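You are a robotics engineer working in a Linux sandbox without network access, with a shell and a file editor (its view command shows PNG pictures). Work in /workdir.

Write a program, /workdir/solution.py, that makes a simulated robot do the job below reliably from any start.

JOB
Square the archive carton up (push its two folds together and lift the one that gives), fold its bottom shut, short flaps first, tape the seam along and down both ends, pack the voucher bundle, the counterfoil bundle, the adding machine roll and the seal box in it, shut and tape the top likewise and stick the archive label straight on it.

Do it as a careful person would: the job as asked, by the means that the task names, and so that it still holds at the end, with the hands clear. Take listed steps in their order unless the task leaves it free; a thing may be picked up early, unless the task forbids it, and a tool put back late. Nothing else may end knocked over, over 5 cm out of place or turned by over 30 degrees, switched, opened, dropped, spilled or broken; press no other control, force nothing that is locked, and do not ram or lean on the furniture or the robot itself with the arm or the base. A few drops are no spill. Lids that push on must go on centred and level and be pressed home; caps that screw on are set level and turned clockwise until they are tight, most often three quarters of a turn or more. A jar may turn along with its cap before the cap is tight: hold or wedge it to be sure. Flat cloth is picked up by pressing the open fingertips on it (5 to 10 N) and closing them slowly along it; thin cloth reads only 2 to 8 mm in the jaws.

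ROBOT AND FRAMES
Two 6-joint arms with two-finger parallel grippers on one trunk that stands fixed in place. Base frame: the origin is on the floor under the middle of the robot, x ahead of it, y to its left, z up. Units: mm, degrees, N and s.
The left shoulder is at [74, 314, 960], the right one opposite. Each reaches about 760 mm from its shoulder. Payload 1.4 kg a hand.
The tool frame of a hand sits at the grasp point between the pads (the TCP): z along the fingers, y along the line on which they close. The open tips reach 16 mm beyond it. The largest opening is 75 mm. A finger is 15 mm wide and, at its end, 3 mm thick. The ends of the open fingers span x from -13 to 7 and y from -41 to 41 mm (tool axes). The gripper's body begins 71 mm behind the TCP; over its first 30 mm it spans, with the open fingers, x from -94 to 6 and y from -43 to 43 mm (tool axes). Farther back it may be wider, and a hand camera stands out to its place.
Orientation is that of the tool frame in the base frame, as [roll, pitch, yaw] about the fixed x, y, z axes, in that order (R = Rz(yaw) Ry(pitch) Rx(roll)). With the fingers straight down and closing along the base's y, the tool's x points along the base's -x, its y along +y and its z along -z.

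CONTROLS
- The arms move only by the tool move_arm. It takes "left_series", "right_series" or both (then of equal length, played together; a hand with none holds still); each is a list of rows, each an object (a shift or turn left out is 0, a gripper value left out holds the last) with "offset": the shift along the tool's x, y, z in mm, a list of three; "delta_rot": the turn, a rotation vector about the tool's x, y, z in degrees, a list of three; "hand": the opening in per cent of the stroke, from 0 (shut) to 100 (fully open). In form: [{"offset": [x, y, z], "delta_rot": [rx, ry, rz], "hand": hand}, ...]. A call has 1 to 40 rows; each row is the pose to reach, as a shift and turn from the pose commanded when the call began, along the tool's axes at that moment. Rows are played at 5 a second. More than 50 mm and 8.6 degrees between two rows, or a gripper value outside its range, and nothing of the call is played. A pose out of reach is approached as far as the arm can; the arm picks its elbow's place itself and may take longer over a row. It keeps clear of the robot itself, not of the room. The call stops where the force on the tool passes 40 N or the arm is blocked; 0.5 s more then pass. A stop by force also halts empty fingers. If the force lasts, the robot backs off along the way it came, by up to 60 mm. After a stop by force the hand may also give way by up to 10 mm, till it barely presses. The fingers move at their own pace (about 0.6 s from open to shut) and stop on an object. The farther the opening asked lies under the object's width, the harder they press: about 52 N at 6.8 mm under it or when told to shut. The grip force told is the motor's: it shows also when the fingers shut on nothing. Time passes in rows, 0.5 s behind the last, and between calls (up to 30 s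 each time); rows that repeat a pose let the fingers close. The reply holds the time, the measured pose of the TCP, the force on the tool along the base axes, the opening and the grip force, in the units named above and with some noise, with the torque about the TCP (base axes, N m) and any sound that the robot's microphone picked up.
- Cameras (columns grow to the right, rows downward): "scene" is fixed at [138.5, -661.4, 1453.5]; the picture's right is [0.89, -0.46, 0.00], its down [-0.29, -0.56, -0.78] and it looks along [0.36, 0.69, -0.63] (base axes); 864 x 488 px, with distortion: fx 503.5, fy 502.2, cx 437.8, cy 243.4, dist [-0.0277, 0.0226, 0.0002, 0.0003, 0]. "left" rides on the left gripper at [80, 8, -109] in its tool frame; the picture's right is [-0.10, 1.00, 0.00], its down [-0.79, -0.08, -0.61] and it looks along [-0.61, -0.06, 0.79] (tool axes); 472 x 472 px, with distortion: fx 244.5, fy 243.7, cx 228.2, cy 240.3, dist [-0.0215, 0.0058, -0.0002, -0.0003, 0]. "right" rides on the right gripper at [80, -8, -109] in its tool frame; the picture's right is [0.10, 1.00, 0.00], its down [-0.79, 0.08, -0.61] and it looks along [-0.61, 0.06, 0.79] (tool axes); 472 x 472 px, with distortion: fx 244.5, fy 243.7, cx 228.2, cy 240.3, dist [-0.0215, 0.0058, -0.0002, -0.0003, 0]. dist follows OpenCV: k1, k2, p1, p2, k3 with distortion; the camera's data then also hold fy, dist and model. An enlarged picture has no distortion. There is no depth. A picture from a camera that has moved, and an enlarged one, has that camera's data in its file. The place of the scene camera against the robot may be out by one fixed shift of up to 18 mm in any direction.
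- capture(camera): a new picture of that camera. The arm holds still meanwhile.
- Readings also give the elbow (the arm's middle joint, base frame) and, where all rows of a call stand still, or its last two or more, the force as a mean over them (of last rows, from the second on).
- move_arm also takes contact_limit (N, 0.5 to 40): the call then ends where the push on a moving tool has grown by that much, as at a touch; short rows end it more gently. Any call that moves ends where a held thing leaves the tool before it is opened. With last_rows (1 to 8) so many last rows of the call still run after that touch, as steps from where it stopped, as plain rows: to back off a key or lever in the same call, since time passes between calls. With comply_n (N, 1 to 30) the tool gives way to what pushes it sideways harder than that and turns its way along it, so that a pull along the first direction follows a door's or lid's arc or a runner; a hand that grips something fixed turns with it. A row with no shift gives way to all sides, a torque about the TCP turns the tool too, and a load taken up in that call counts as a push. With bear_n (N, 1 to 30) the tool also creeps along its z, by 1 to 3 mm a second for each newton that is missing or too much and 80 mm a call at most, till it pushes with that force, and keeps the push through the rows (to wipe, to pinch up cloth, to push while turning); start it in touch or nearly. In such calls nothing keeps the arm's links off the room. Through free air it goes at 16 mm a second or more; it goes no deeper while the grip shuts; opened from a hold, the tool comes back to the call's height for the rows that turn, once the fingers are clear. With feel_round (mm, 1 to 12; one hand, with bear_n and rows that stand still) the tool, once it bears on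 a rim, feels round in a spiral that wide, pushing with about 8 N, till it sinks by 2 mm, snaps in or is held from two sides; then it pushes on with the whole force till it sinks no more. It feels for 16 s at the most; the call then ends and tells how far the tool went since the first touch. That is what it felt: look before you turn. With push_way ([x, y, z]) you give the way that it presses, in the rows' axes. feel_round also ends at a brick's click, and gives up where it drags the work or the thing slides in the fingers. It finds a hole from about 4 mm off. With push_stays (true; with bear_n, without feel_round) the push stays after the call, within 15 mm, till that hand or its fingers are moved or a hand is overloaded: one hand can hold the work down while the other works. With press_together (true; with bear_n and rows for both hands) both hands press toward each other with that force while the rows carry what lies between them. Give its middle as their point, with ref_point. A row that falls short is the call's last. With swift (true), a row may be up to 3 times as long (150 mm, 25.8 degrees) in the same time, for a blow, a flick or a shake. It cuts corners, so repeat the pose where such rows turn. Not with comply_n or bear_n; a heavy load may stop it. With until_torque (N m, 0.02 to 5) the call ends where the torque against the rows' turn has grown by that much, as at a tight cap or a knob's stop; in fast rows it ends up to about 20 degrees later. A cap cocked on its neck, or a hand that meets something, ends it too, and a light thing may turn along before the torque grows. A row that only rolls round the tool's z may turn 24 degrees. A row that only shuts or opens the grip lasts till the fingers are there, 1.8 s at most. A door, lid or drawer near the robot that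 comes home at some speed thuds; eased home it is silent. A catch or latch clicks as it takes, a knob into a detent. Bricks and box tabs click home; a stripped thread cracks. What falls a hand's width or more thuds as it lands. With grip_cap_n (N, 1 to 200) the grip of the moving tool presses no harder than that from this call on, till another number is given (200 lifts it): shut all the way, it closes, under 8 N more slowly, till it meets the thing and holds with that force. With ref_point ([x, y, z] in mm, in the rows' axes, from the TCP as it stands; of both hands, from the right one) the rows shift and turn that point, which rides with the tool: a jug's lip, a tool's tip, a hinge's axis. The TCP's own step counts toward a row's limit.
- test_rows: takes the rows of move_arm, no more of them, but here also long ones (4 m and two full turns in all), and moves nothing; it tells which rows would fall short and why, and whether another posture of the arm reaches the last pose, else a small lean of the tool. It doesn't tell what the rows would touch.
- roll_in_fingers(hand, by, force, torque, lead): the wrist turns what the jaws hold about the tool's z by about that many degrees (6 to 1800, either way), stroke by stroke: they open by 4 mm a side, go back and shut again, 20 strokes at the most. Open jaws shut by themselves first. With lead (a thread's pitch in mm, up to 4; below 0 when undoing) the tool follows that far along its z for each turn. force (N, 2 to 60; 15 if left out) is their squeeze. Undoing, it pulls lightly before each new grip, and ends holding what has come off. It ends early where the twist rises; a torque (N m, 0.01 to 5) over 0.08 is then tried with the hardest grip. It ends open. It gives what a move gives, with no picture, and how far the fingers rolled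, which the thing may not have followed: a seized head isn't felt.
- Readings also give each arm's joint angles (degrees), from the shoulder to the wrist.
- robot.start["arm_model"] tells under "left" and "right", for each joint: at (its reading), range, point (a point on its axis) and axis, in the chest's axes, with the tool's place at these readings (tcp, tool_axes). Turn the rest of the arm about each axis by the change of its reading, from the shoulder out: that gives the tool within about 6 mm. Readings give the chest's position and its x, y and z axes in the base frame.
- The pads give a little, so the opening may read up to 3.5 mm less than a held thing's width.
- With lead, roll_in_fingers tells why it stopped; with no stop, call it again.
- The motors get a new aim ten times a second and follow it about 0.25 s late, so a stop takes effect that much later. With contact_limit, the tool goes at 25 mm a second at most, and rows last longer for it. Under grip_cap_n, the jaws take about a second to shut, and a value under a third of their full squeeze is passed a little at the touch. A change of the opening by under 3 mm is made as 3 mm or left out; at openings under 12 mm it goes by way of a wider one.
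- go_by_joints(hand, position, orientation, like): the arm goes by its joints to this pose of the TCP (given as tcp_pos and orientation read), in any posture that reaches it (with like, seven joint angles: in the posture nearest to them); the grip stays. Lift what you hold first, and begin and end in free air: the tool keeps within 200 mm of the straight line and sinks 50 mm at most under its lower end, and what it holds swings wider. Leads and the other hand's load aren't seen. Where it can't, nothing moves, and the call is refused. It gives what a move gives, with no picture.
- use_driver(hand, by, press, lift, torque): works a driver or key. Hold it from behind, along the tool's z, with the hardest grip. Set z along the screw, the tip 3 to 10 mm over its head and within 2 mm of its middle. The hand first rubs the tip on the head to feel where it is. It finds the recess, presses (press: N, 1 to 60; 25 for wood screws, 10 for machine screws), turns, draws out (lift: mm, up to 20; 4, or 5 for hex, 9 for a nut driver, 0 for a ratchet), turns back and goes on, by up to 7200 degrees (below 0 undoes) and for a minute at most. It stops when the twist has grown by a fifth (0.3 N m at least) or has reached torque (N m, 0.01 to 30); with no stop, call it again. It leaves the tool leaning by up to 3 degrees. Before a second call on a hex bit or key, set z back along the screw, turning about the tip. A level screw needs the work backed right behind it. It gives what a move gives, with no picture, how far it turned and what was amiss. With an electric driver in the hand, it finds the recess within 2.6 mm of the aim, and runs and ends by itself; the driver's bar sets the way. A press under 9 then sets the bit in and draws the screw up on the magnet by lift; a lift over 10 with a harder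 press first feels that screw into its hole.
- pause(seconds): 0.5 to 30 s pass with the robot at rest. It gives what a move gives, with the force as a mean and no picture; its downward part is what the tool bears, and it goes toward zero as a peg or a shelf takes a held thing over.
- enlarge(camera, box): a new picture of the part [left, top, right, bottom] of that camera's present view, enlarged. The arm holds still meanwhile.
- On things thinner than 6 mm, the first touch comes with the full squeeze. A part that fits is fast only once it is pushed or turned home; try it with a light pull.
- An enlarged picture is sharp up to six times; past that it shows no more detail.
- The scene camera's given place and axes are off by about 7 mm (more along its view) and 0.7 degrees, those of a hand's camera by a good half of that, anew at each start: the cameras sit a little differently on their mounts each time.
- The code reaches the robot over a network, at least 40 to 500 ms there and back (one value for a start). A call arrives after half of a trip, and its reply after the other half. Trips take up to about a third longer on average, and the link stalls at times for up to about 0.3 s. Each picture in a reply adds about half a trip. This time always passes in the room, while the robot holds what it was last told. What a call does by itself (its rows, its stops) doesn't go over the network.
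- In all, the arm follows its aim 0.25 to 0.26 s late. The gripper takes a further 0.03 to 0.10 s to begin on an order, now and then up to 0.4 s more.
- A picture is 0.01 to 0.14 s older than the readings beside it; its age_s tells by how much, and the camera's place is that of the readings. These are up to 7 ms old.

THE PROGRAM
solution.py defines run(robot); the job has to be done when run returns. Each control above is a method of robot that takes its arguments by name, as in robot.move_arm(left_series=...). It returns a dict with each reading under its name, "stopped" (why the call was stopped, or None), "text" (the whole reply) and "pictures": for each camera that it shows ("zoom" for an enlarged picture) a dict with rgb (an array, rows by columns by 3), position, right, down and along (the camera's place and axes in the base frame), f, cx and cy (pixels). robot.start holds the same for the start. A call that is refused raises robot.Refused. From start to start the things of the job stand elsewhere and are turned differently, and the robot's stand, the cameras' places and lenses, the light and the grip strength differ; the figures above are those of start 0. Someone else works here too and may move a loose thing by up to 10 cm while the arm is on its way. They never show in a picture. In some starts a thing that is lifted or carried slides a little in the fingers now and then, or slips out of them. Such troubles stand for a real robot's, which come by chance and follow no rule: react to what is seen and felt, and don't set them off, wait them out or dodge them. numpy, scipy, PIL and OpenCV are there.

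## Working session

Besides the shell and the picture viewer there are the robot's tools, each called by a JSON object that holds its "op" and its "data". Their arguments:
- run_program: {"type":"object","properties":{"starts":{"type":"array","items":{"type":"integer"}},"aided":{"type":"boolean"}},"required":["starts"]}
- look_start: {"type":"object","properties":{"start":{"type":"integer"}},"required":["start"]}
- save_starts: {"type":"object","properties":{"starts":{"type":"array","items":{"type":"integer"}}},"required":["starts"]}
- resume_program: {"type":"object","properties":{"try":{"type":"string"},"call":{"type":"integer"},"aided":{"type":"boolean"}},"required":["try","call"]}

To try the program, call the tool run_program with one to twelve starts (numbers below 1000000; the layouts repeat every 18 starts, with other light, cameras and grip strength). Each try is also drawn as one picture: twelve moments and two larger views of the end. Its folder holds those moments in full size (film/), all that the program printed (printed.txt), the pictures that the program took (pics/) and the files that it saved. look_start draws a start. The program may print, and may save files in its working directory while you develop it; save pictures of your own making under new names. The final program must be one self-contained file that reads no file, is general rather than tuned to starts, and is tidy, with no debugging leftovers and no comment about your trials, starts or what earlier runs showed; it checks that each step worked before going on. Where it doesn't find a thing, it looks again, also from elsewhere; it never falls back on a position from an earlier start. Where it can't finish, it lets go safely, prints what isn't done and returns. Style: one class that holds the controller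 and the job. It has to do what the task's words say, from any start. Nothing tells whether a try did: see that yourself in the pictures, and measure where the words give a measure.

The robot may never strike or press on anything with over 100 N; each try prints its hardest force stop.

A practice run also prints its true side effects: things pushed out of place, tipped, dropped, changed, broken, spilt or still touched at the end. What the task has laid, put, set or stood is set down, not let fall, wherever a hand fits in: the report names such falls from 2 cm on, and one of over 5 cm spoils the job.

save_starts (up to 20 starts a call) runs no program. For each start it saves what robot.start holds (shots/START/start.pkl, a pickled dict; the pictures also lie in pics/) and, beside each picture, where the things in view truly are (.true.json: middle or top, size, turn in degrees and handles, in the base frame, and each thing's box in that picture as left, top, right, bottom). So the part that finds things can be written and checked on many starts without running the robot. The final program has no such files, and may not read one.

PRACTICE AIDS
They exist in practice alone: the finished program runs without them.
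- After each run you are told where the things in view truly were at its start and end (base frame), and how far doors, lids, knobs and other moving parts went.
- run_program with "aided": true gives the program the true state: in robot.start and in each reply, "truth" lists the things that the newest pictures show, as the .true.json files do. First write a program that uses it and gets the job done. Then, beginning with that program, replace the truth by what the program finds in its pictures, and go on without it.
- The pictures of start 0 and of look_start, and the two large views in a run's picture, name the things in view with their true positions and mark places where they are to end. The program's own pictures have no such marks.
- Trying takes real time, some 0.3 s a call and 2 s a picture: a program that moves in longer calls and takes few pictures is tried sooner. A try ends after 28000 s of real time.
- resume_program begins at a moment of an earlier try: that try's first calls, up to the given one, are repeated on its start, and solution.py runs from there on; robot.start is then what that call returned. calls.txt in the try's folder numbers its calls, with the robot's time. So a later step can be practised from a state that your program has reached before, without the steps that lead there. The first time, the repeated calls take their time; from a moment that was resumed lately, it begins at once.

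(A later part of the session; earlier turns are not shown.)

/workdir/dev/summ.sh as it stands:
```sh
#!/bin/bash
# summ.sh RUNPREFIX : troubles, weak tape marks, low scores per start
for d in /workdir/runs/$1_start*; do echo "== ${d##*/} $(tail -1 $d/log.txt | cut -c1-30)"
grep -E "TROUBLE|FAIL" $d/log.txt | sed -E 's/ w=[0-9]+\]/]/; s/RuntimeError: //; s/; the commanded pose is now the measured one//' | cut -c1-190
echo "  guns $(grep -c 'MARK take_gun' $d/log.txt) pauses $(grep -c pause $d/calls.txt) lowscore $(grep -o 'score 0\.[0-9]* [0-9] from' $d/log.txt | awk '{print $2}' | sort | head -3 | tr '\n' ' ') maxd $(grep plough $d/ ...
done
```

{"op": "run_program", "data": {"starts": [132,162,163,165,167,169,170,171,172,173,174,175], "aided": true}}

```text
start 132: the program ran to its end; ended at 818 s after 458 calls; force stops 0; side effects: none; picture: runs/097_start132/film.png
truly, at the start (base frame, mm): archive carton middle [480.0, 90.0, 752.0], turned -90.0 degrees; voucher bundle middle [393.0, 320.0, 776.0], turned -90.0 degrees; archive carton inside top [440.0, 90.0, 828.0], turned -90.0 degrees; counterfoil bundle middle [591.0, 320.0, 774.0], turned -90.0 degrees; adding machine roll middle [492.0, 364.0, 781.0], turned -90.0 degrees; seal box middle [492.0, 276.0, 777.0], turned -90.0 degrees; archive label middle [413.0, -300.0, 837.0], turned -90.0 degrees; archive carton back bottom flap middle [396.0, -60.0, 761.0], turned to 0.0 degrees (shut 90.0, open 0.0); archive carton right bottom flap middle [400.0, -95.0, 754.0], turned to -0.0 degrees (shut 90.0, open 0.0); archive carton left bottom flap middle [400.0, 125.0, 758.0], turned to 0.0 degrees (shut 90.0, open 0.0); archive carton front bottom flap middle [396.0, 90.0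, 752.0], turned to 0.0 degrees (shut 90.0, open 0.0); archive carton back wall middle [480.0, -60.0, 761.0], turned to 178.0 degrees (shut 90.0, open 0.0); goods board middle [495.0, 320.0, 764.0], turned -90.0 degrees; archive carton right wall middle [480.0, -95.0, 754.0], turned to 2.0 degrees (shut 90.0, open 0.0); archive carton left wall middle [480.0, 125.0, 758.0], turned to 2.0 degrees (shut 90.0, open 0.0); label feeder middle [439.0, -300.0, 799.0], turned -90.0 degrees
truly, at the end (base frame, mm): archive carton middle [514.0, -31.0, 797.0], turned -93.0 degrees; archive label middle [469.0, -30.0, 846.0], turned -2.0 degrees; label feeder middle [439.0, -300.0, 799.0], turned -90.0 degrees; tape board middle [495.0, -370.0, 764.0], turned -90.0 degrees; goods board middle [495.0, 320.0, 764.0], turned -90.0 degrees; red tape gun middle [559.0, -371.0, 791.0], turned -90.0 degrees; archive carton right wall middle [432.0, -143.0, 797.0], turned to 87.4 degrees (shut 90.0, open 0.0); archive carton right top flap middle [433.0, -104.0, 839.0], turned to 89.9 degrees (shut 90.0, open 0.0); archive carton right bottom flap middle [433.0, -104.0, 755.0], turned to 89.7 degrees (shut 90.0, open 0.0); archive carton left wall middle [442.0, 81.0, 797.0], turned to 87.4 degrees (shut 90.0, open 0.0); archive carton back top flap middle [399.0, -32.0, 843.0], turned to 90.2 degrees (shut 90.0, open 0.0); archive carton left top flap middle [442.0, 43.0, 839.0], turned to 89.9 degrees (shut 90.0, open 0.0); archive carton back wall middle [361.0, -31.0, 797.0], turned to 92.6 degrees (shut 90.0, open 0.0); archive carton front top flap middle [476.0, -29.0, 843.0], turned to 90.3 degrees (shut 90.0, open 0.0)
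truly, parts that move: archive carton back bottom flap turns from 90 (shut) to 0 (open) degrees: 0 at the start, -8 to 90.3 on the way, 90 at the end; archive carton right bottom flap turns from 90 (shut) to 0 (open) degrees: -0 at the start, -0 to 159.9 on the way, 89.7 at the end; archive carton left bottom flap turns from 90 (shut) to 0 (open) degrees: 0 at the start, 0 to 160.5 on the way, 89.7 at the end; archive carton front bottom flap turns from 90 (shut) to 0 (open) degrees: 0 at the start, 0 to 90.3 on the way, 90 at the end; archive carton back wall turns from 90 (shut) to 0 (open) degrees: 178 at the start, 45 to 178 on the way, 92.6 at the end; archive carton right wall turns from 90 (shut) to 0 (open) degrees: 2 at the start, 2 to 135 on the way, 87.4 at the end; archive carton left wall turns from 90 (shut) to 0 (open) degrees: 2 at the start, 2 to 135 on the way, 87.4 at the end; archive carton left top flap turns from 90 (shut) to 0 (open) degrees: 0 at the start, 0 to 101.6 on the way, 89.9 at the end

start 162: the program ran to its end; ended at 828 s after 473 calls; force stops 0; side effects: none; picture: runs/097_start162/film.png
truly, at the start (base frame, mm): archive carton middle [497.0, 49.0, 752.0], turned -114.0 degrees; voucher bundle middle [445.0, 283.0, 776.0], turned -93.0 degrees; archive carton inside top [461.0, 65.0, 828.0], turned -114.0 degrees; counterfoil bundle middle [643.0, 273.0, 774.0], turned -93.0 degrees; adding machine roll middle [546.0, 322.0, 781.0], turned -93.0 degrees; seal box middle [542.0, 234.0, 777.0], turned -93.0 degrees; archive label middle [403.0, -369.0, 837.0], turned -90.0 degrees; archive carton back bottom flap middle [359.0, -53.0, 761.0], turned to 0.0 degrees (shut 90.0, open 0.0); archive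 carton back wall middle [435.0, -88.0, 761.0], turned to 178.0 degrees (shut 90.0, open 0.0); archive carton front bottom flap middle [421.0, 83.0, 752.0], turned to 0.0 degrees (shut 90.0, open 0.0); archive carton left bottom flap middle [439.0, 114.0, 758.0], turned to 0.0 degrees (shut 90.0, open 0.0); archive carton back top flap middle [512.0, -123.0, 761.0], turned to 0.0 degrees (shut 90.0, open 0.0); archive carton left wall middle [512.0, 80.0, 758.0], turned to 2.0 degrees (shut 90.0, open 0.0); archive carton front top flap middle [574.0, 14.0, 752.0], turned to 0.0 degrees (shut 90.0, open 0.0); stationery drawer middle [464.0, 0.0, 637.0], slid to 0.0 (shut 0.0, open 270.0); archive carton left top flap middle [585.0, 47.0, 758.0], turned to 0.0 degrees (shut 90.0, open 0.0)
truly, at the end (base frame, mm): archive carton middle [510.0, -35.0, 797.0], turned -92.0 degrees; archive label middle [467.0, -35.0, 845.0], turned -3.0 degrees; label feeder middle [429.0, -369.0, 799.0], turned -90.0 degrees; tape board middle [485.0, -439.0, 764.0], turned -90.0 degrees; red tape gun middle [548.0, -444.0, 791.0], turned -91.0 degrees; archive carton right wall middle [428.0, -147.0, 797.0], turned to 87.4 degrees (shut 90.0, open 0.0); archive carton right top flap middle [428.0, -108.0, 839.0], turned to 90.0 degrees (shut 90.0, open 0.0); goods board middle [547.0, 278.0, 764.0], turned -93.0 degrees; archive carton left wall middle [438.0, 77.0, 797.0], turned to 87.4 degrees (shut 90.0, open 0.0); archive carton back top flap middle [394.0, -36.0, 843.0], turned to 90.2 degrees (shut 90.0, open 0.0); archive carton left top flap middle [438.0, 39.0, 839.0], turned to 89.9 degrees (shut 90.0, open 0.0); archive carton back wall middle [356.0, -35.0, 797.0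], turned to 92.6 degrees (shut 90.0, open 0.0); archive carton front top flap middle [472.0, -33.0, 843.0], turned to 90.3 degrees (shut 90.0, open 0.0)
truly, parts that move: archive carton back bottom flap turns from 90 (shut) to 0 (open) degrees: 0 at the start, -7.8 to 90.4 on the way, 90 at the end; archive carton back wall turns from 90 (shut) to 0 (open) degrees: 178 at the start, 45 to 178 on the way, 92.6 at the end; archive carton front bottom flap turns from 90 (shut) to 0 (open) degrees: 0 at the start, 0 to 90.4 on the way, 90 at the end; archive carton left bottom flap turns from 90 (shut) to 0 (open) degrees: 0 at the start, 0 to 163 on the way, 89.7 at the end; archive carton back top flap turns from 90 (shut) to 0 (open) degrees: 0 at the start, 0 to 90.3 on the way, 90.2 at the end; archive carton left wall turns from 90 (shut) to 0 (open) degrees: 2 at the start, 2 to 135 on the way, 87.4 at the end; archive carton front top flap turns from 90 (shut) to 0 (open) degrees: 0 at the start, -7.1 to 90.3 on the way, 90.3 at the end; stationery drawer slides from 0 (shut) to 270 (open) mm: 0 at the start, 0 to 0 on the way, 0 at the end

start 163: the program ran to its end; ended at 921 s after 458 calls; force stops 0; side effects: none; picture: runs/097_start163/film.png
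truly, at the start (base frame, mm): archive carton middle [472.0, -55.0, 752.0], turned -85.0 degrees; voucher bundle middle [394.0, 182.0, 776.0], turned -87.0 degrees; archive carton inside top [432.0, -59.0, 828.0], turned -85.0 degrees; counterfoil bundle middle [592.0, 191.0, 774.0], turned -87.0 degrees; adding machine roll middle [491.0, 230.0, 781.0], turned -87.0 degrees; seal box middle [495.0, 143.0, 777.0], turned -87.0 degrees; archive label middle [397.0, -451.0, 837.0], turned -86.0 degrees; archive carton back bottom flap middle [400.0, -212.0, 761.0], turned to 0.0 degrees (shut 90.0, open 0.0); archive carton front bottom flap middle [388.0, -62.0, 752.0], turned to 0.0 degrees (shut 90.0, open 0.0); archive carton left bottom flap middle [389.0, -27.0, 758.0], turned to 0.0 degrees (shut 90.0, open 0.0); archive carton back wall middle [484.0, -205.0, 761.0], turned to 178.0 degrees (shut 90.0, open 0.0); archive carton left wall middle [469.0, -20.0, 758.0], turned to 2.0 degrees (shut 90.0, open 0.0); archive carton back top flap middle [567.0, -198.0, 761.0], turned to 0.0 degrees (shut 90.0, open 0.0); label feeder middle [423.0, -450.0, 799.0], turned -86.0 degrees; archive carton front top flap middle [555.0, -49.0, 752.0], turned to 0.0 degrees (shut 90.0, open 0.0); archive carton left top flap middle [548.0, -14.0, 758.0], turned to 0.0 degrees (shut 90.0, open 0.0)
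truly, at the end (base frame, mm): archive carton middle [527.0, -49.0, 797.0], turned -92.0 degrees; archive label middle [484.0, -47.0, 846.0], turned -1.0 degrees; label feeder middle [423.0, -450.0, 799.0], turned -86.0 degrees; archive carton right wall middle [446.0, -160.0, 797.0], turned to 87.5 degrees (shut 90.0, open 0.0); tape board middle [484.0, -516.0, 764.0], turned -86.0 degrees; archive carton right top flap middle [446.0, -122.0, 838.0], turned to 91.2 degrees (shut 90.0, open 0.0); goods board middle [496.0, 187.0, 764.0], turned -87.0 degrees; red tape gun middle [551.0, -512.0, 791.0], turned -86.0 degrees; archive carton back top flap middle [411.0, -50.0, 843.0], turned to 90.2 degrees (shut 90.0, open 0.0); archive carton back wall middle [373.0, -49.0, 797.0], turned to 92.5 degrees (shut 90.0, open 0.0); archive carton left wall middle [454.0, 63.0, 797.0], turned to 87.5 degrees (shut 90.0, open 0.0); archive carton front top flap middle [489.0, -47.0, 843.0], turned to 90.2 degrees (shut 90.0, open 0.0); archive carton left top flap middle [455.0, 25.0, 839.0], turned to 89.9 degrees (shut 90.0, open 0.0); stationery drawer middle [464.0, -100.0, 637.0], slid to 0.0 (shut 0.0, open 270.0)
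truly, parts that move: archive carton back bottom flap turns from 90 (shut) to 0 (open) degrees: 0 at the start, -6.4 to 90.3 on the way, 90 at the end; archive carton front bottom flap turns from 90 (shut) to 0 (open) degrees: 0 at the start, -1.6 to 90.4 on the way, 90 at the end; archive carton left bottom flap turns from 90 (shut) to 0 (open) degrees: 0 at the start, 0 to 162.1 on the way, 89.7 at the end; archive carton back wall turns from 90 (shut) to 0 (open) degrees: 178 at the start, 45 to 178 on the way, 92.5 at the end; archive carton left wall turns from 90 (shut) to 0 (open) degrees: 2 at the start, 2 to 135 on the way, 87.5 at the end; archive carton back top flap turns from 90 (shut) to 0 (open) degrees: 0 at the start, 0 to 90.3 on the way, 90.2 at the end; archive carton front top flap turns from 90 (shut) to 0 (open) degrees: 0 at the start, -6.9 to 90.3 on the way, 90.2 at the end; archive carton left top flap turns from 90 (shut) to 0 (open) degrees: 0 at the start, -1.5 to 104.9 on the way, 89.9 at the end

start 165: the program ran to its end; ended at 1044 s after 461 calls; force stops 0; side effects: none; picture: runs/097_start165/film.png
truly, at the start (base frame, mm): archive carton middle [383.0, 58.0, 752.0], turned -88.0 degrees; voucher bundle middle [343.0, 342.0, 776.0], turned -94.0 degrees; archive carton inside top [343.0, 57.0, 828.0], turned -88.0 degrees; counterfoil bundle middle [541.0, 328.0, 774.0], turned -94.0 degrees; adding machine roll middle [445.0, 379.0, 781.0], turned -94.0 degrees; seal box middle [439.0, 291.0, 777.0], turned -94.0 degrees; archive label middle [358.0, -317.0, 837.0], turned -90.0 degrees; archive carton back bottom flap middle [305.0, -95.0, 761.0], turned to 0.0 degrees (shut 90.0, open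 0.0); archive carton front bottom flap middle [299.0, 55.0, 752.0], turned to 0.0 degrees (shut 90.0, open 0.0); archive carton back wall middle [389.0, -91.0, 761.0], turned to 178.0 degrees (shut 90.0, open 0.0); archive carton left bottom flap middle [302.0, 90.0, 758.0], turned to 0.0 degrees (shut 90.0, open 0.0); archive carton left wall middle [381.0, 94.0, 758.0], turned to 2.0 degrees (shut 90.0, open 0.0); archive carton back top flap middle [472.0, -88.0, 761.0], turned to 0.0 degrees (shut 90.0, open 0.0); archive carton front top flap middle [467.0, 62.0, 752.0], turned to 0.0 degrees (shut 90.0, open 0.0); archive carton left top flap middle [461.0, 97.0, 758.0], turned to 0.0 degrees (shut 90.0, open 0.0); label feeder middle [384.0, -317.0, 799.0], turned -90.0 degrees
truly, at the end (base frame, mm): archive carton middle [521.0, -31.0, 797.0], turned -92.0 degrees; archive label middle [482.0, -37.0, 846.0], turned -2.0 degrees; label feeder middle [384.0, -317.0, 799.0], turned -90.0 degrees; tape board middle [440.0, -387.0, 764.0], turned -90.0 degrees; goods board middle [445.0, 335.0, 764.0], turned -94.0 degrees; red tape gun middle [503.0, -391.0, 791.0], turned -91.0 degrees; archive carton right wall middle [441.0, -144.0, 797.0], turned to 87.4 degrees (shut 90.0, open 0.0); archive carton right top flap middle [441.0, -106.0, 838.0], turned to 91.2 degrees (shut 90.0, open 0.0); archive carton left wall middle [448.0, 80.0, 797.0], turned to 87.4 degrees (shut 90.0, open 0.0); archive carton back top flap middle [406.0, -34.0, 843.0], turned to 90.2 degrees (shut 90.0, open 0.0); archive carton left top flap middle [448.0, 42.0, 839.0], turned to 89.9 degrees (shut 90.0, open 0.0); archive carton back wall middle [368.0, -33.0, 797.0], turned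 to 92.6 degrees (shut 90.0, open 0.0); archive carton front top flap middle [483.0, -30.0, 843.0], turned to 90.3 degrees (shut 90.0, open 0.0); archive carton left bottom flap middle [448.0, 42.0, 755.0], turned to 89.7 degrees (shut 90.0, open 0.0); index card middle [710.0, 370.0, 751.0], turned -87.0 degrees
truly, parts that move: archive carton back bottom flap turns from 90 (shut) to 0 (open) degrees: 0 at the start, -7.8 to 90.4 on the way, 90 at the end; archive carton front bottom flap turns from 90 (shut) to 0 (open) degrees: 0 at the start, -0.6 to 90.4 on the way, 90 at the end; archive carton back wall turns from 90 (shut) to 0 (open) degrees: 178 at the start, 45 to 178 on the way, 92.6 at the end; archive carton left bottom flap turns from 90 (shut) to 0 (open) degrees: 0 at the start, 0 to 161.8 on the way, 89.7 at the end; archive carton left wall turns from 90 (shut) to 0 (open) degrees: 2 at the start, 2 to 135 on the way, 87.4 at the end; archive carton back top flap turns from 90 (shut) to 0 (open) degrees: 0 at the start, -0.2 to 90.3 on the way, 90.2 at the end; archive carton front top flap turns from 90 (shut) to 0 (open) degrees: 0 at the start, -8.3 to 90.3 on the way, 90.3 at the end; archive carton left top flap turns from 90 (shut) to 0 (open) degrees: 0 at the start, 0 to 101.6 on the way, 89.9 at the end

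start 167: the program ran to its end; ended at 882 s after 478 calls; force stops 0; side effects: none; picture: runs/097_start167/film.png
truly, at the start (base frame, mm): archive carton middle [445.0, -49.0, 752.0], turned -86.0 degrees; voucher bundle middle [656.0, 263.0, 776.0], turned 100.0 degrees; archive carton inside top [405.0, -51.0, 828.0], turned -86.0 degrees; counterfoil bundle middle [460.0, 230.0, 774.0], turned 100.0 degrees; adding machine roll middle [565.0, 203.0, 781.0], turned 100.0 degrees; seal box middle [551.0, 290.0, 777.0], turned 100.0 degrees; archive label middle [402.0, -422.0, 837.0], turned -88.0 degrees; archive carton front bottom flap middle [361.0, -55.0, 752.0], turned to 0.0 degrees (shut 90.0, open 0.0); archive carton left bottom flap middle [362.0, -19.0, 758.0], turned to 0.0 degrees (shut 90.0, open 0.0); archive carton back bottom flap middle [372.0, -204.0, 761.0], turned to 0.0 degrees (shut 90.0, open 0.0); archive carton right bottom flap middle [378.0, -239.0, 754.0], turned to -0.0 degrees (shut 90.0, open 0.0); archive carton left wall middle [442.0, -13.0, 758.0], turned to 2.0 degrees (shut 90.0, open 0.0); archive carton back wall middle [455.0, -198.0, 761.0], turned to 178.0 degrees (shut 90.0, open 0.0); archive carton right wall middle [458.0, -233.0, 754.0], turned to 2.0 degrees (shut 90.0, open 0.0); archive carton front top flap middle [528.0, -43.0, 752.0], turned to 0.0 degrees (shut 90.0, open 0.0); archive carton left top flap middle [522.0, -8.0, 758.0], turned to 0.0 degrees (shut 90.0, open 0.0)
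truly, at the end (base frame, mm): archive carton middle [522.0, -27.0, 797.0], turned -91.0 degrees; archive label middle [477.0, -24.0, 845.0], turned -1.0 degrees; label feeder middle [428.0, -421.0, 799.0], turned -88.0 degrees; tape board middle [486.0, -489.0, 764.0], turned -88.0 degrees; archive carton right wall middle [443.0, -140.0, 797.0], turned to 87.4 degrees (shut 90.0, open 0.0); red tape gun middle [549.0, -491.0, 791.0], turned -92.0 degrees; goods board middle [555.0, 246.0, 764.0], turned 100.0 degrees; archive carton right top flap middle [442.0, -102.0, 839.0], turned to 90.0 degrees (shut 90.0, open 0.0); archive carton left wall middle [448.0, 83.0, 797.0], turned to 87.4 degrees (shut 90.0, open 0.0); archive carton right bottom flap middle [442.0, -102.0, 755.0], turned to 89.7 degrees (shut 90.0, open 0.0); archive carton left top flap middle [449.0, 45.0, 839.0], turned to 89.9 degrees (shut 90.0, open 0.0); archive carton back top flap middle [407.0, -31.0, 843.0], turned to 90.2 degrees (shut 90.0, open 0.0); archive carton back wall middle [369.0, -30.0, 797.0], turned to 92.6 degrees (shut 90.0, open 0.0); archive carton front top flap middle [484.0, -26.0, 843.0], turned to 90.3 degrees (shut 90.0, open 0.0); archive carton back bottom flap middle [407.0, -31.0, 752.0], turned to 90.0 degrees (shut 90.0, open 0.0)
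truly, parts that move: archive carton front bottom flap turns from 90 (shut) to 0 (open) degrees: 0 at the start, 0 to 90.4 on the way, 90 at the end; archive carton left bottom flap turns from 90 (shut) to 0 (open) degrees: 0 at the start, 0 to 163.1 on the way, 89.7 at the end; archive carton back bottom flap turns from 90 (shut) to 0 (open) degrees: 0 at the start, -7.4 to 90.3 on the way, 90 at the end; archive carton right bottom flap turns from 90 (shut) to 0 (open) degrees: -0 at the start, -0 to 159.5 on the way, 89.7 at the end; archive carton left wall turns from 90 (shut) to 0 (open) degrees: 2 at the start, 2 to 135 on the way, 87.4 at the end; archive carton back wall turns from 90 (shut) to 0 (open) degrees: 178 at the start, 45 to 178 on the way, 92.6 at the end; archive carton right wall turns from 90 (shut) to 0 (open) degrees: 2 at the start, 2 to 135 on the way, 87.4 at the end; archive carton front top flap turns from 90 (shut) to 0 (open) degrees: 0 at the start, -6.6 to 90.3 on the way, 90.3 at the end

start 169: the program ran to its end; ended at 872 s after 460 calls; force stops 0; side effects: none; picture: runs/097_start169/film.png
truly, at the start (base frame, mm): archive carton middle [431.0, 0.0, 752.0], turned -85.0 degrees; voucher bundle middle [439.0, 308.0, 776.0], turned -100.0 degrees; archive carton inside top [392.0, -4.0, 828.0], turned -85.0 degrees; counterfoil bundle middle [634.0, 274.0, 774.0], turned -100.0 degrees; adding machine roll middle [544.0, 334.0, 781.0], turned -100.0 degrees; seal box middle [528.0, 248.0, 777.0], turned -100.0 degrees; archive label middle [405.0, -364.0, 837.0], turned -88.0 degrees; label feeder middle [431.0, -363.0, 799.0], turned -88.0 degrees; tape board middle [489.0, -432.0, 764.0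], turned -88.0 degrees; archive carton right bottom flap middle [369.0, -192.0, 754.0], turned to -0.0 degrees (shut 90.0, open 0.0); red tape gun middle [553.0, -431.0, 791.0], turned -88.0 degrees; archive carton back bottom flap middle [362.0, -157.0, 761.0], turned to 0.0 degrees (shut 90.0, open 0.0); archive carton back wall middle [445.0, -150.0, 761.0], turned to 178.0 degrees (shut 90.0, open 0.0); archive carton back top flap middle [528.0, -142.0, 761.0], turned to 0.0 degrees (shut 90.0, open 0.0); goods board middle [539.0, 291.0, 764.0], turned -100.0 degrees
truly, at the end (base frame, mm): archive carton middle [537.0, -33.0, 797.0], turned -92.0 degrees; archive label middle [494.0, -35.0, 846.0], turned -2.0 degrees; label feeder middle [431.0, -363.0, 799.0], turned -88.0 degrees; tape board middle [489.0, -432.0, 764.0], turned -88.0 degrees; red tape gun middle [547.0, -439.0, 791.0], turned -88.0 degrees; goods board middle [539.0, 291.0, 764.0], turned -100.0 degrees; archive carton right wall middle [456.0, -146.0, 797.0], turned to 87.4 degrees (shut 90.0, open 0.0); archive carton right top flap middle [456.0, -107.0, 839.0], turned to 90.2 degrees (shut 90.0, open 0.0); archive carton left wall middle [463.0, 78.0, 797.0], turned to 87.4 degrees (shut 90.0, open 0.0); archive carton back top flap middle [421.0, -36.0, 843.0], turned to 90.2 degrees (shut 90.0, open 0.0); archive carton back wall middle [383.0, -35.0, 797.0], turned to 92.6 degrees (shut 90.0, open 0.0); archive carton left top flap middle [464.0, 40.0, 839.0], turned to 89.9 degrees (shut 90.0, open 0.0); archive carton front top flap middle [499.0, -32.0, 843.0], turned to 90.1 degrees (shut 90.0, open 0.0); archive carton left bottom flap middle [464.0, 40.0, 755.0], turned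 to 89.7 degrees (shut 90.0, open 0.0)
truly, parts that move: archive carton right bottom flap turns from 90 (shut) to 0 (open) degrees: -0 at the start, -0 to 160.1 on the way, 89.7 at the end; archive carton back bottom flap turns from 90 (shut) to 0 (open) degrees: 0 at the start, -6.9 to 90.4 on the way, 90 at the end; archive carton back wall turns from 90 (shut) to 0 (open) degrees: 178 at the start, 45 to 178 on the way, 92.6 at the end; archive carton back top flap turns from 90 (shut) to 0 (open) degrees: 0 at the start, -0.8 to 90.3 on the way, 90.2 at the end; archive carton left bottom flap turns from 90 (shut) to 0 (open) degrees: 0 at the start, 0 to 162.3 on the way, 89.7 at the end; archive carton front bottom flap turns from 90 (shut) to 0 (open) degrees: 0 at the start, 0 to 90.4 on the way, 90 at the end; archive carton left wall turns from 90 (shut) to 0 (open) degrees: 2 at the start, 2 to 135 on the way, 87.4 at the end; archive carton left top flap turns from 90 (shut) to 0 (open) degrees: 0 at the start, 0 to 103.9 on the way, 89.9 at the end

start 170: the program ran to its end; ended at 1026 s after 536 calls; force stops 0; side effects: none; picture: runs/097_start170/film.png
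truly, at the start (base frame, mm): archive carton middle [485.0, -51.0, 752.0], turned -92.0 degrees; voucher bundle middle [398.0, 175.0, 776.0], turned -91.0 degrees; archive carton inside top [445.0, -50.0, 828.0], turned -92.0 degrees; counterfoil bundle middle [596.0, 170.0, 774.0], turned -91.0 degrees; adding machine roll middle [498.0, 216.0, 781.0], turned -91.0 degrees; seal box middle [496.0, 128.0, 777.0], turned -91.0 degrees; archive label middle [398.0, -497.0, 837.0], turned -87.0 degrees; archive carton back bottom flap middle [396.0, -199.0, 761.0], turned to 0.0 degrees (shut 90.0, open 0.0); archive carton right bottom flap middle [399.0, -234.0, 754.0], turned to -0.0 degrees (shut 90.0, open 0.0); archive carton front bottom flap middle [401.0, -49.0, 752.0], turned to 0.0 degrees (shut 90.0, open 0.0); archive carton left bottom flap middle [406.0, -14.0, 758.0], turned to 0.0 degrees (shut 90.0, open 0.0); archive carton back wall middle [480.0, -201.0, 761.0], turned to 178.0 degrees (shut 90.0, open 0.0); archive carton right wall middle [479.0, -237.0, 754.0], turned to 2.0 degrees (shut 90.0, open 0.0); archive carton left wall middle [486.0, -16.0, 758.0], turned to 2.0 degrees (shut 90.0, open 0.0); archive carton back top flap middle [564.0, -204.0, 761.0], turned to 0.0 degrees (shut 90.0, open 0.0); archive carton right top flap middle [559.0, -239.0, 754.0], turned to -0.0 degrees (shut 90.0, open 0.0)
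truly, at the end (base frame, mm): archive carton middle [517.0, -56.0, 797.0], turned -92.0 degrees; archive label middle [475.0, -56.0, 846.0], turned -2.0 degrees; label feeder middle [424.0, -495.0, 799.0], turned -87.0 degrees; archive carton right wall middle [435.0, -168.0, 797.0], turned to 87.4 degrees (shut 90.0, open 0.0); archive carton right top flap middle [435.0, -130.0, 838.0], turned to 91.4 degrees (shut 90.0, open 0.0); tape board middle [484.0, -562.0, 764.0], turned -87.0 degrees; goods board middle [500.0, 172.0, 764.0], turned -91.0 degrees; red tape gun middle [542.0, -560.0, 791.0], turned -88.0 degrees; archive carton back top flap middle [401.0, -58.0, 843.0], turned to 90.2 degrees (shut 90.0, open 0.0); archive carton back wall middle [363.0, -56.0, 797.0], turned to 92.6 degrees (shut 90.0, open 0.0); archive carton front top flap middle [479.0, -55.0, 843.0], turned to 90.3 degrees (shut 90.0, open 0.0); archive carton left wall middle [444.0, 56.0, 797.0], turned to 87.4 degrees (shut 90.0, open 0.0); archive carton back bottom flap middle [401.0, -58.0, 752.0], turned to 90.0 degrees (shut 90.0, open 0.0); archive carton left top flap middle [444.0, 17.0, 839.0], turned to 89.9 degrees (shut 90.0, open 0.0); stationery drawer middle [464.0, -100.0, 637.0], slid to 0.0 (shut 0.0, open 270.0)
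truly, parts that move: archive carton back bottom flap turns from 90 (shut) to 0 (open) degrees: 0 at the start, -5.9 to 90.3 on the way, 90 at the end; archive carton right bottom flap turns from 90 (shut) to 0 (open) degrees: -0 at the start, -0 to 160.7 on the way, 89.7 at the end; archive carton front bottom flap turns from 90 (shut) to 0 (open) degrees: 0 at the start, -2 to 90.4 on the way, 90 at the end; archive carton left bottom flap turns from 90 (shut) to 0 (open) degrees: 0 at the start, 0 to 163.2 on the way, 89.7 at the end; archive carton back wall turns from 90 (shut) to 0 (open) degrees: 178 at the start, 45 to 178 on the way, 92.6 at the end; archive carton right wall turns from 90 (shut) to 0 (open) degrees: 2 at the start, 2 to 135 on the way, 87.4 at the end; archive carton left wall turns from 90 (shut) to 0 (open) degrees: 2 at the start, 2 to 135 on the way, 87.4 at the end; archive carton back top flap turns from 90 (shut) to 0 (open) degrees: 0 at the start, -0.2 to 90.3 on the way, 90.2 at the end

start 171: the program ran to its end; ended at 829 s after 457 calls; force stops 0; side effects: none; picture: runs/097_start171/film.png
truly, at the start (base frame, mm): archive carton middle [482.0, 27.0, 752.0], turned -82.0 degrees; voucher bundle middle [595.0, 279.0, 776.0], turned 76.0 degrees; archive carton inside top [443.0, 21.0, 828.0], turned -82.0 degrees; counterfoil bundle middle [404.0, 328.0, 774.0], turned 76.0 degrees; adding machine roll middle [488.0, 261.0, 781.0], turned 76.0 degrees; seal box middle [510.0, 346.0, 777.0], turned 76.0 degrees; archive label middle [413.0, -350.0, 837.0], turned -90.0 degrees; archive carton back bottom flap middle [421.0, -134.0, 761.0], turned to 0.0 degrees (shut 90.0, open 0.0); archive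 carton front bottom flap middle [399.0, 14.0, 752.0], turned to 0.0 degrees (shut 90.0, open 0.0); archive carton left bottom flap middle [398.0, 50.0, 758.0], turned to 0.0 degrees (shut 90.0, open 0.0); archive carton back wall middle [504.0, -122.0, 761.0], turned to 178.0 degrees (shut 90.0, open 0.0); archive carton left wall middle [477.0, 61.0, 758.0], turned to 2.0 degrees (shut 90.0, open 0.0); archive carton right wall middle [509.0, -157.0, 754.0], turned to 2.0 degrees (shut 90.0, open 0.0); label feeder middle [439.0, -350.0, 799.0], turned -90.0 degrees; archive carton back top flap middle [587.0, -109.0, 761.0], turned to 0.0 degrees (shut 90.0, open 0.0); archive carton front top flap middle [565.0, 39.0, 752.0], turned to 0.0 degrees (shut 90.0, open 0.0)
truly, at the end (base frame, mm): archive carton middle [522.0, -29.0, 797.0], turned -92.0 degrees; archive label middle [478.0, -29.0, 846.0], turned -1.0 degrees; label feeder middle [439.0, -350.0, 799.0], turned -90.0 degrees; goods board middle [497.0, 304.0, 764.0], turned 76.0 degrees; tape board middle [495.0, -420.0, 764.0], turned -90.0 degrees; red tape gun middle [558.0, -421.0, 791.0], turned -91.0 degrees; archive carton right wall middle [441.0, -142.0, 797.0], turned to 87.5 degrees (shut 90.0, open 0.0); archive carton right top flap middle [441.0, -103.0, 839.0], turned to 89.9 degrees (shut 90.0, open 0.0); archive carton right bottom flap middle [441.0, -103.0, 755.0], turned to 89.7 degrees (shut 90.0, open 0.0); archive carton left wall middle [449.0, 82.0, 797.0], turned to 87.5 degrees (shut 90.0, open 0.0); archive carton back top flap middle [406.0, -32.0, 843.0], turned to 90.2 degrees (shut 90.0, open 0.0); archive carton left top flap middle [449.0, 44.0, 839.0], turned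 to 89.9 degrees (shut 90.0, open 0.0); archive carton back wall middle [368.0, -30.0, 797.0], turned to 92.5 degrees (shut 90.0, open 0.0); archive carton front top flap middle [484.0, -28.0, 843.0], turned to 90.3 degrees (shut 90.0, open 0.0)
truly, parts that move: archive carton back bottom flap turns from 90 (shut) to 0 (open) degrees: 0 at the start, -7.4 to 90.3 on the way, 90 at the end; archive carton front bottom flap turns from 90 (shut) to 0 (open) degrees: 0 at the start, 0 to 90.3 on the way, 90 at the end; archive carton left bottom flap turns from 90 (shut) to 0 (open) degrees: 0 at the start, 0 to 161.9 on the way, 89.7 at the end; archive carton back wall turns from 90 (shut) to 0 (open) degrees: 178 at the start, 45 to 178 on the way, 92.5 at the end; archive carton left wall turns from 90 (shut) to 0 (open) degrees: 2 at the start, 2 to 135 on the way, 87.5 at the end; archive carton right wall turns from 90 (shut) to 0 (open) degrees: 2 at the start, 2 to 135 on the way, 87.5 at the end; archive carton back top flap turns from 90 (shut) to 0 (open) degrees: 0 at the start, 0 to 90.3 on the way, 90.2 at the end; archive carton front top flap turns from 90 (shut) to 0 (open) degrees: 0 at the start, -6.7 to 90.3 on the way, 90.3 at the end

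start 172: the program ran to its end; ended at 890 s after 458 calls; force stops 0; side effects: none; picture: runs/097_start172/film.png
truly, at the start (base frame, mm): archive carton middle [453.0, 31.0, 752.0], turned -98.0 degrees; voucher bundle middle [382.0, 305.0, 776.0], turned -89.0 degrees; archive carton inside top [413.0, 37.0, 828.0], turned -98.0 degrees; counterfoil bundle middle [580.0, 308.0, 774.0], turned -89.0 degrees; adding machine roll middle [480.0, 350.0, 781.0], turned -89.0 degrees; seal box middle [482.0, 262.0, 777.0], turned -89.0 degrees; archive label middle [394.0, -400.0, 837.0], turned -90.0 degrees; label feeder middle [420.0, -400.0, 799.0], turned -90.0 degrees; tape board middle [477.0, -470.0, 764.0], turned -90.0 degrees; red tape gun middle [541.0, -471.0, 791.0], turned -90.0 degrees; archive carton right bottom flap middle [346.0, -141.0, 754.0], turned to -0.0 degrees (shut 90.0, open 0.0); archive carton right wall middle [425.0, -152.0, 754.0], turned to 2.0 degrees (shut 90.0, open 0.0); archive carton back bottom flap middle [348.0, -105.0, 761.0], turned to 0.0 degrees (shut 90.0, open 0.0); archive carton back wall middle [431.0, -117.0, 761.0], turned to 178.0 degrees (shut 90.0, open 0.0); goods board middle [484.0, 306.0, 764.0], turned -89.0 degrees; archive carton back top flap middle [514.0, -130.0, 761.0], turned to 0.0 degrees (shut 90.0, open 0.0)
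truly, at the end (base frame, mm): archive carton middle [532.0, -25.0, 797.0], turned -90.0 degrees; archive label middle [487.0, -25.0, 845.0], turned 0.0 degrees; label feeder middle [420.0, -400.0, 799.0], turned -90.0 degrees; goods board middle [484.0, 306.0, 764.0], turned -89.0 degrees; tape board middle [477.0, -470.0, 764.0], turned -90.0 degrees; red tape gun middle [545.0, -474.0, 791.0], turned -89.0 degrees; archive carton right wall middle [456.0, -140.0, 797.0], turned to 87.5 degrees (shut 90.0, open 0.0); archive carton right top flap middle [454.0, -102.0, 839.0], turned to 90.0 degrees (shut 90.0, open 0.0); archive carton left wall middle [456.0, 83.0, 797.0], turned to 87.5 degrees (shut 90.0, open 0.0); archive carton right bottom flap middle [454.0, -102.0, 755.0], turned to 89.7 degrees (shut 90.0, open 0.0); archive carton back top flap middle [417.0, -32.0, 843.0], turned to 90.2 degrees (shut 90.0, open 0.0); archive carton left top flap middle [457.0, 45.0, 839.0], turned to 89.9 degrees (shut 90.0, open 0.0); archive carton back wall middle [379.0, -32.0, 797.0], turned to 92.5 degrees (shut 90.0, open 0.0); archive carton front top flap middle [494.0, -25.0, 843.0], turned to 90.3 degrees (shut 90.0, open 0.0)
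truly, parts that move: archive carton right bottom flap turns from 90 (shut) to 0 (open) degrees: -0 at the start, -0 to 159.3 on the way, 89.7 at the end; archive carton right wall turns from 90 (shut) to 0 (open) degrees: 2 at the start, 2 to 91 on the way, 87.5 at the end; archive carton back bottom flap turns from 90 (shut) to 0 (open) degrees: 0 at the start, -6.6 to 90.3 on the way, 90 at the end; archive carton back wall turns from 90 (shut) to 0 (open) degrees: 178 at the start, 45 to 178 on the way, 92.5 at the end; archive carton back top flap turns from 90 (shut) to 0 (open) degrees: 0 at the start, 0 to 90.3 on the way, 90.2 at the end; archive carton left bottom flap turns from 90 (shut) to 0 (open) degrees: 0 at the start, 0 to 160.6 on the way, 89.7 at the end; archive carton front bottom flap turns from 90 (shut) to 0 (open) degrees: 0 at the start, 0 to 90.3 on the way, 90 at the end; archive carton left wall turns from 90 (shut) to 0 (open) degrees: 2 at the start, 2 to 135 on the way, 87.5 at the end

start 173: the program ran to its end; ended at 841 s after 474 calls; force stops 0; side effects: none; picture: runs/097_start173/film.png
truly, at the start (base frame, mm): archive carton middle [474.0, 48.0, 752.0], turned -84.0 degrees; voucher bundle middle [412.0, 263.0, 776.0], turned -82.0 degrees; archive carton inside top [435.0, 44.0, 828.0], turned -84.0 degrees; counterfoil bundle middle [608.0, 289.0, 774.0], turned -82.0 degrees; adding machine roll middle [504.0, 320.0, 781.0], turned -82.0 degrees; seal box middle [516.0, 233.0, 777.0], turned -82.0 degrees; archive label middle [394.0, -375.0, 837.0], turned -90.0 degrees; archive carton back bottom flap middle [407.0, -110.0, 761.0], turned to 0.0 degrees (shut 90.0, open 0.0); archive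 carton front bottom flap middle [391.0, 39.0, 752.0], turned to 0.0 degrees (shut 90.0, open 0.0); archive carton left bottom flap middle [391.0, 74.0, 758.0], turned to 0.0 degrees (shut 90.0, open 0.0); archive carton right bottom flap middle [415.0, -144.0, 754.0], turned to -0.0 degrees (shut 90.0, open 0.0); archive carton back wall middle [490.0, -101.0, 761.0], turned to 178.0 degrees (shut 90.0, open 0.0); archive carton left wall middle [470.0, 83.0, 758.0], turned to 2.0 degrees (shut 90.0, open 0.0); archive carton right wall middle [494.0, -136.0, 754.0], turned to 2.0 degrees (shut 90.0, open 0.0); archive carton back top flap middle [574.0, -92.0, 761.0], turned to 0.0 degrees (shut 90.0, open 0.0); archive carton front top flap middle [557.0, 57.0, 752.0], turned to 0.0 degrees (shut 90.0, open 0.0)
truly, at the end (base frame, mm): archive carton middle [523.0, -33.0, 797.0], turned -91.0 degrees; archive label middle [482.0, -36.0, 846.0], turned -1.0 degrees; label feeder middle [421.0, -375.0, 799.0], turned -90.0 degrees; tape board middle [477.0, -445.0, 764.0], turned -90.0 degrees; red tape gun middle [535.0, -452.0, 791.0], turned -90.0 degrees; goods board middle [513.0, 277.0, 764.0], turned -82.0 degrees; archive carton right wall middle [444.0, -146.0, 797.0], turned to 87.5 degrees (shut 90.0, open 0.0); archive carton right top flap middle [443.0, -108.0, 839.0], turned to 89.9 degrees (shut 90.0, open 0.0); archive carton right bottom flap middle [443.0, -108.0, 755.0], turned to 89.7 degrees (shut 90.0, open 0.0); archive carton left wall middle [449.0, 78.0, 797.0], turned to 87.5 degrees (shut 90.0, open 0.0); archive carton back top flap middle [408.0, -36.0, 843.0], turned to 90.2 degrees (shut 90.0, open 0.0); archive carton left top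 flap middle [450.0, 40.0, 839.0], turned to 89.9 degrees (shut 90.0, open 0.0); archive carton back wall middle [370.0, -35.0, 797.0], turned to 92.5 degrees (shut 90.0, open 0.0); archive carton front top flap middle [485.0, -32.0, 843.0], turned to 90.2 degrees (shut 90.0, open 0.0)
truly, parts that move: archive carton back bottom flap turns from 90 (shut) to 0 (open) degrees: 0 at the start, -6.5 to 90.3 on the way, 90 at the end; archive carton front bottom flap turns from 90 (shut) to 0 (open) degrees: 0 at the start, 0 to 90.4 on the way, 90 at the end; archive carton left bottom flap turns from 90 (shut) to 0 (open) degrees: 0 at the start, 0 to 161.5 on the way, 89.7 at the end; archive carton right bottom flap turns from 90 (shut) to 0 (open) degrees: -0 at the start, -0 to 158.9 on the way, 89.7 at the end; archive carton back wall turns from 90 (shut) to 0 (open) degrees: 178 at the start, 45 to 178 on the way, 92.5 at the end; archive carton left wall turns from 90 (shut) to 0 (open) degrees: 2 at the start, 2 to 135 on the way, 87.5 at the end; archive carton right wall turns from 90 (shut) to 0 (open) degrees: 2 at the start, 2 to 135 on the way, 87.5 at the end; archive carton back top flap turns from 90 (shut) to 0 (open) degrees: 0 at the start, 0 to 90.3 on the way, 90.2 at the end
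Trouble: stopped in row 4 (left hand): the held thing left the tool; the commanded pose is now the measured one
Trouble: stopped in row 1 (left hand): the held thing left the tool; the commanded pose is now the measured one

start 174: the program ran to its end; ended at 971 s after 523 calls; force stops 0; side effects: none; picture: runs/097_start174/film.png
truly, at the start (base frame, mm): archive carton middle [480.0, -10.0, 752.0], turned -90.0 degrees; voucher bundle middle [424.0, 220.0, 776.0], turned -89.0 degrees; archive carton inside top [440.0, -10.0, 828.0], turned -90.0 degrees; counterfoil bundle middle [622.0, 222.0, 774.0], turned -89.0 degrees; adding machine roll middle [523.0, 265.0, 781.0], turned -89.0 degrees; seal box middle [523.0, 177.0, 777.0], turned -89.0 degrees; archive label middle [413.0, -400.0, 837.0], turned -90.0 degrees; archive carton back bottom flap middle [396.0, -160.0, 761.0], turned to 0.0 degrees (shut 90.0, open 0.0); archive carton front bottom flap middle [396.0, -10.0, 752.0], turned to 0.0 degrees (shut 90.0, open 0.0); archive carton back wall middle [480.0, -160.0, 761.0], turned to 178.0 degrees (shut 90.0, open 0.0); archive carton left bottom flap middle [400.0, 25.0, 758.0], turned to 0.0 degrees (shut 90.0, open 0.0); archive carton left wall middle [480.0, 25.0, 758.0], turned to 2.0 degrees (shut 90.0, open 0.0); archive carton back top flap middle [564.0, -160.0, 761.0], turned to 0.0 degrees (shut 90.0, open 0.0); label feeder middle [439.0, -400.0, 799.0], turned -90.0 degrees; archive carton front top flap middle [564.0, -10.0, 752.0], turned to 0.0 degrees (shut 90.0, open 0.0); archive carton left top flap middle [560.0, 25.0, 758.0], turned to 0.0 degrees (shut 90.0, open 0.0)
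truly, at the end (base frame, mm): archive carton middle [520.0, -34.0, 797.0], turned -94.0 degrees; archive label middle [480.0, -33.0, 845.0], turned -3.0 degrees; label feeder middle [439.0, -400.0, 799.0], turned -90.0 degrees; tape board middle [495.0, -470.0, 764.0], turned -90.0 degrees; archive carton right wall middle [435.0, -143.0, 797.0], turned to 87.4 degrees (shut 90.0, open 0.0); red tape gun middle [569.0, -475.0, 795.0], turned -91.0 degrees; archive carton right top flap middle [436.0, -105.0, 839.0], turned to 90.0 degrees (shut 90.0, open 0.0); goods board middle [526.0, 221.0, 764.0], turned -89.0 degrees; archive carton left wall middle [451.0, 80.0, 797.0], turned to 87.4 degrees (shut 90.0, open 0.0); archive carton back top flap middle [404.0, -32.0, 843.0], turned to 90.2 degrees (shut 90.0, open 0.0); archive carton left top flap middle [450.0, 42.0, 839.0], turned to 89.9 degrees (shut 90.0, open 0.0); archive carton back wall middle [366.0, -29.0, 797.0], turned to 92.6 degrees (shut 90.0, open 0.0); archive carton front top flap middle [482.0, -31.0, 843.0], turned to 90.3 degrees (shut 90.0, open 0.0)
truly, parts that move: archive carton back bottom flap turns from 90 (shut) to 0 (open) degrees: 0 at the start, -6.7 to 90.4 on the way, 90 at the end; archive carton front bottom flap turns from 90 (shut) to 0 (open) degrees: 0 at the start, 0 to 90.4 on the way, 90 at the end; archive carton back wall turns from 90 (shut) to 0 (open) degrees: 178 at the start, 45 to 178 on the way, 92.6 at the end; archive carton left bottom flap turns from 90 (shut) to 0 (open) degrees: 0 at the start, 0 to 162.7 on the way, 89.7 at the end; archive carton left wall turns from 90 (shut) to 0 (open) degrees: 2 at the start, 2 to 135 on the way, 87.4 at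 the end; archive carton back top flap turns from 90 (shut) to 0 (open) degrees: 0 at the start, -0.6 to 90.3 on the way, 90.2 at the end; archive carton front top flap turns from 90 (shut) to 0 (open) degrees: 0 at the start, -6.6 to 90.3 on the way, 90.3 at the end; archive carton left top flap turns from 90 (shut) to 0 (open) degrees: 0 at the start, 0 to 105.3 on the way, 89.9 at the end

start 175: the program ran to its end; ended at 1141 s after 529 calls; force stops 0; side effects: none; picture: runs/097_start175/film.png
truly, at the start (base frame, mm): archive carton middle [393.0, -46.0, 752.0], turned -77.0 degrees; voucher bundle middle [373.0, 224.0, 776.0], turned -99.0 degrees; archive carton inside top [354.0, -55.0, 828.0], turned -77.0 degrees; counterfoil bundle middle [568.0, 192.0, 774.0], turned -99.0 degrees; adding machine roll middle [477.0, 251.0, 781.0], turned -99.0 degrees; seal box middle [463.0, 165.0, 777.0], turned -99.0 degrees; archive label middle [359.0, -476.0, 837.0], turned -92.0 degrees; label feeder middle [385.0, -476.0, 799.0], turned -92.0 degrees; tape board middle [439.0, -548.0, 764.0], turned -92.0 degrees; red tape gun middle [503.0, -552.0, 791.0], turned -92.0 degrees; archive carton right bottom flap middle [355.0, -244.0, 754.0], turned to -0.0 degrees (shut 90.0, open 0.0); archive carton back bottom flap middle [343.0, -211.0, 761.0], turned to 0.0 degrees (shut 90.0, open 0.0); archive carton back wall middle [425.0, -193.0, 761.0], turned to 178.0 degrees (shut 90.0, open 0.0); goods board middle [473.0, 207.0, 764.0], turned -99.0 degrees
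truly, at the end (base frame, mm): archive carton middle [523.0, -33.0, 797.0], turned -92.0 degrees; archive label middle [480.0, -31.0, 845.0], turned -1.0 degrees; label feeder middle [385.0, -477.0, 799.0], turned -92.0 degrees; tape board middle [439.0, -548.0, 764.0], turned -92.0 degrees; goods board middle [473.0, 207.0, 764.0], turned -99.0 degrees; archive carton right wall middle [442.0, -146.0, 797.0], turned to 87.5 degrees (shut 90.0, open 0.0); archive carton right top flap middle [442.0, -108.0, 839.0], turned to 90.0 degrees (shut 90.0, open 0.0); red tape gun middle [513.0, -561.0, 795.0], turned -91.0 degrees; archive carton left wall middle [450.0, 78.0, 797.0], turned to 87.5 degrees (shut 90.0, open 0.0); archive carton back top flap middle [407.0, -36.0, 843.0], turned to 90.1 degrees (shut 90.0, open 0.0); archive carton left top flap middle [450.0, 40.0, 839.0], turned to 89.9 degrees (shut 90.0, open 0.0); archive carton back wall middle [369.0, -34.0, 797.0], turned to 92.5 degrees (shut 90.0, open 0.0); archive carton front top flap middle [485.0, -32.0, 843.0], turned to 90.3 degrees (shut 90.0, open 0.0); stationery drawer middle [414.0, -100.0, 637.0], slid to 0.0 (shut 0.0, open 270.0); carton leaflet middle [713.0, -155.0, 883.0], turned -93.0 degrees; index card middle [710.0, 220.0, 751.0], turned -87.0 degrees
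truly, parts that move: archive carton right bottom flap turns from 90 (shut) to 0 (open) degrees: -0 at the start, -0 to 160.3 on the way, 89.8 at the end; archive carton back bottom flap turns from 90 (shut) to 0 (open) degrees: 0 at the start, -6.7 to 90.4 on the way, 90 at the end; archive carton back wall turns from 90 (shut) to 0 (open) degrees: 178 at the start, 45 to 178 on the way, 92.5 at the end; archive carton front bottom flap turns from 90 (shut) to 0 (open) degrees: 0 at the start, -2.2 to 90.4 on the way, 90 at the end; archive carton left bottom flap turns from 90 (shut) to 0 (open) degrees: 0 at the start, 0 to 162.8 on the way, 89.7 at the end; archive carton left wall turns from 90 (shut) to 0 (open) degrees: 2 at the start, 2 to 135 on the way, 87.5 at the end; archive carton left top flap turns from 90 (shut) to 0 (open) degrees: 0 at the start, 0 to 103.6 on the way, 89.9 at the end; archive carton back top flap turns from 90 (shut) to 0 (open) degrees: 0 at the start, -0.3 to 90.3 on the way, 90.1 at the end
Trouble: stopped in row 4 (right hand): the arm was blocked; the commanded pose is now the measured one
```

```bash
cd /workdir; cp -r src src_097; bash dev/summ.sh 097 | cut -c1-200; for s in 170 174 175; do grep -E "TAPE|MARK tape" runs/097_start$s/log.txt | sed -E 's/ w=[0-9]+\]/]/; s/  +/ /g' | cut -c1-90; done
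```

```text
== 097_start132 [458 t=818 w=1382] MARK END
  guns 2 pauses 4 lowscore 0.33 0.33 0.34  maxd 69
== 097_start162 [473 t=828 w=1392] MARK END
  guns 2 pauses 3 lowscore 0.33 0.34 0.34  maxd 73
== 097_start163 [458 t=921 w=1472] MARK END
  guns 2 pauses 3 lowscore 0.34 0.36 0.37  maxd 69
== 097_start165 [461 t=1044 w=1568] MARK END
  guns 2 pauses 5 lowscore 0.33 0.33 0.33  maxd 75
== 097_start167 [478 t=882 w=1413] MARK END
  guns 2 pauses 3 lowscore 0.36 0.37 0.37  maxd 70
== 097_start169 [460 t=872 w=1452] MARK END
  guns 2 pauses 3 lowscore 0.33 0.34 0.34  maxd 70
== 097_start170 [536 t=1025 w=1638] MARK END
  guns 3 pauses 5 lowscore 0.36 0.36 0.36  maxd 77
== 097_start171 [457 t=828 w=1393] MARK END
  guns 2 pauses 3 lowscore 0.34 0.35 0.35  maxd 72
== 097_start172 [458 t=890 w=1452] MARK END
  guns 2 pauses 3 lowscore 0.32 0.33 0.33  maxd 72
== 097_start173 [474 t=841 w=1389] MARK END
[225 t=419] TROUBLE stopped in row 4 (left hand): the held thing left the tool [('pack_good', 78), ('pack_good', 1389), ('take_good', 1360)]
[285 t=521] TROUBLE stopped in row 1 (left hand): the held thing left the tool [('travel', 76), ('travel', 634), ('play', 563)]
  guns 2 pauses 3 lowscore 0.35 0.35 0.37  maxd 74
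== 097_start174 [523 t=971 w=1590] MARK END
  guns 3 pauses 3 lowscore 0.31 0.32 0.32  maxd 76
== 097_start175 [529 t=1141 w=1734] MARK END
[175 t=394] TROUBLE stopped in row 4 (right hand): the arm was blocked [('lay_tape', 1476), ('roll', 1433), ('move', 68)]
  guns 3 pauses 5 lowscore 0.28 0.30 0.31  maxd 73
[124 t=256] MARK tape_bottom
[198 t=389] TAPE [82.5 80. 74.5 68.8 59.7 79.9 nan 96.9]
[208 t=409] TAPE [129.3 75.3 66.5 73.6 81.1 76. 98.8 48.8]
[352 t=686] MARK tape_top
[428 t=823] TAPE [97.3 79.2 76.3 74.2 8. 65.2 nan 7.3]
[492 t=937] TAPE [ 98.1 79.9 74.3 71.5 64.1 71. nan 100.4]
[502 t=957] TAPE [71.3 78. 63.6 71.9 78.1 74.2 67.5 86.9]
[110 t=222] MARK tape_bottom
[186 t=352] TAPE [103.1 103.6 76.4 71.5 7.6 73.8 nan 97. ]
[250 t=462] TAPE [104.1 112.5 77.9 70. 59.2 67.2 nan 92.8]
[260 t=484] TAPE [126.4 111.3 68.4 64.7 82.2 76.8 92.4 43.6]
[405 t=753] MARK tape_top
[479 t=884] TAPE [ 90.7 97.2 74.4 66.3 55.9 72.9 nan 110.5]
[489 t=904] TAPE [ 74.3 105.3 66.1 68.7 81.9 93.3 77.8 107. ]
[112 t=264] MARK tape_bottom
[192 t=426] TAPE [84.9 84.7 83.4 1.3 75.4 72.4 nan 1.8]
[256 t=555] TAPE [90.5 82.1 83.8 80.5 80.5 84.2 nan 99.9]
[266 t=578] TAPE [73.8 67.8 72.7 74.9 79. 74.4 88.7 52.2]
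[410 t=885] MARK tape_top
[485 t=1040] TAPE [ 90.6 81.6 81.3 79.8 77.5 82.4 nan 100.5]
[495 t=1063] TAPE [64.4 64.5 69.3 76.4 83.5 72.7 86.4 82.4]
```

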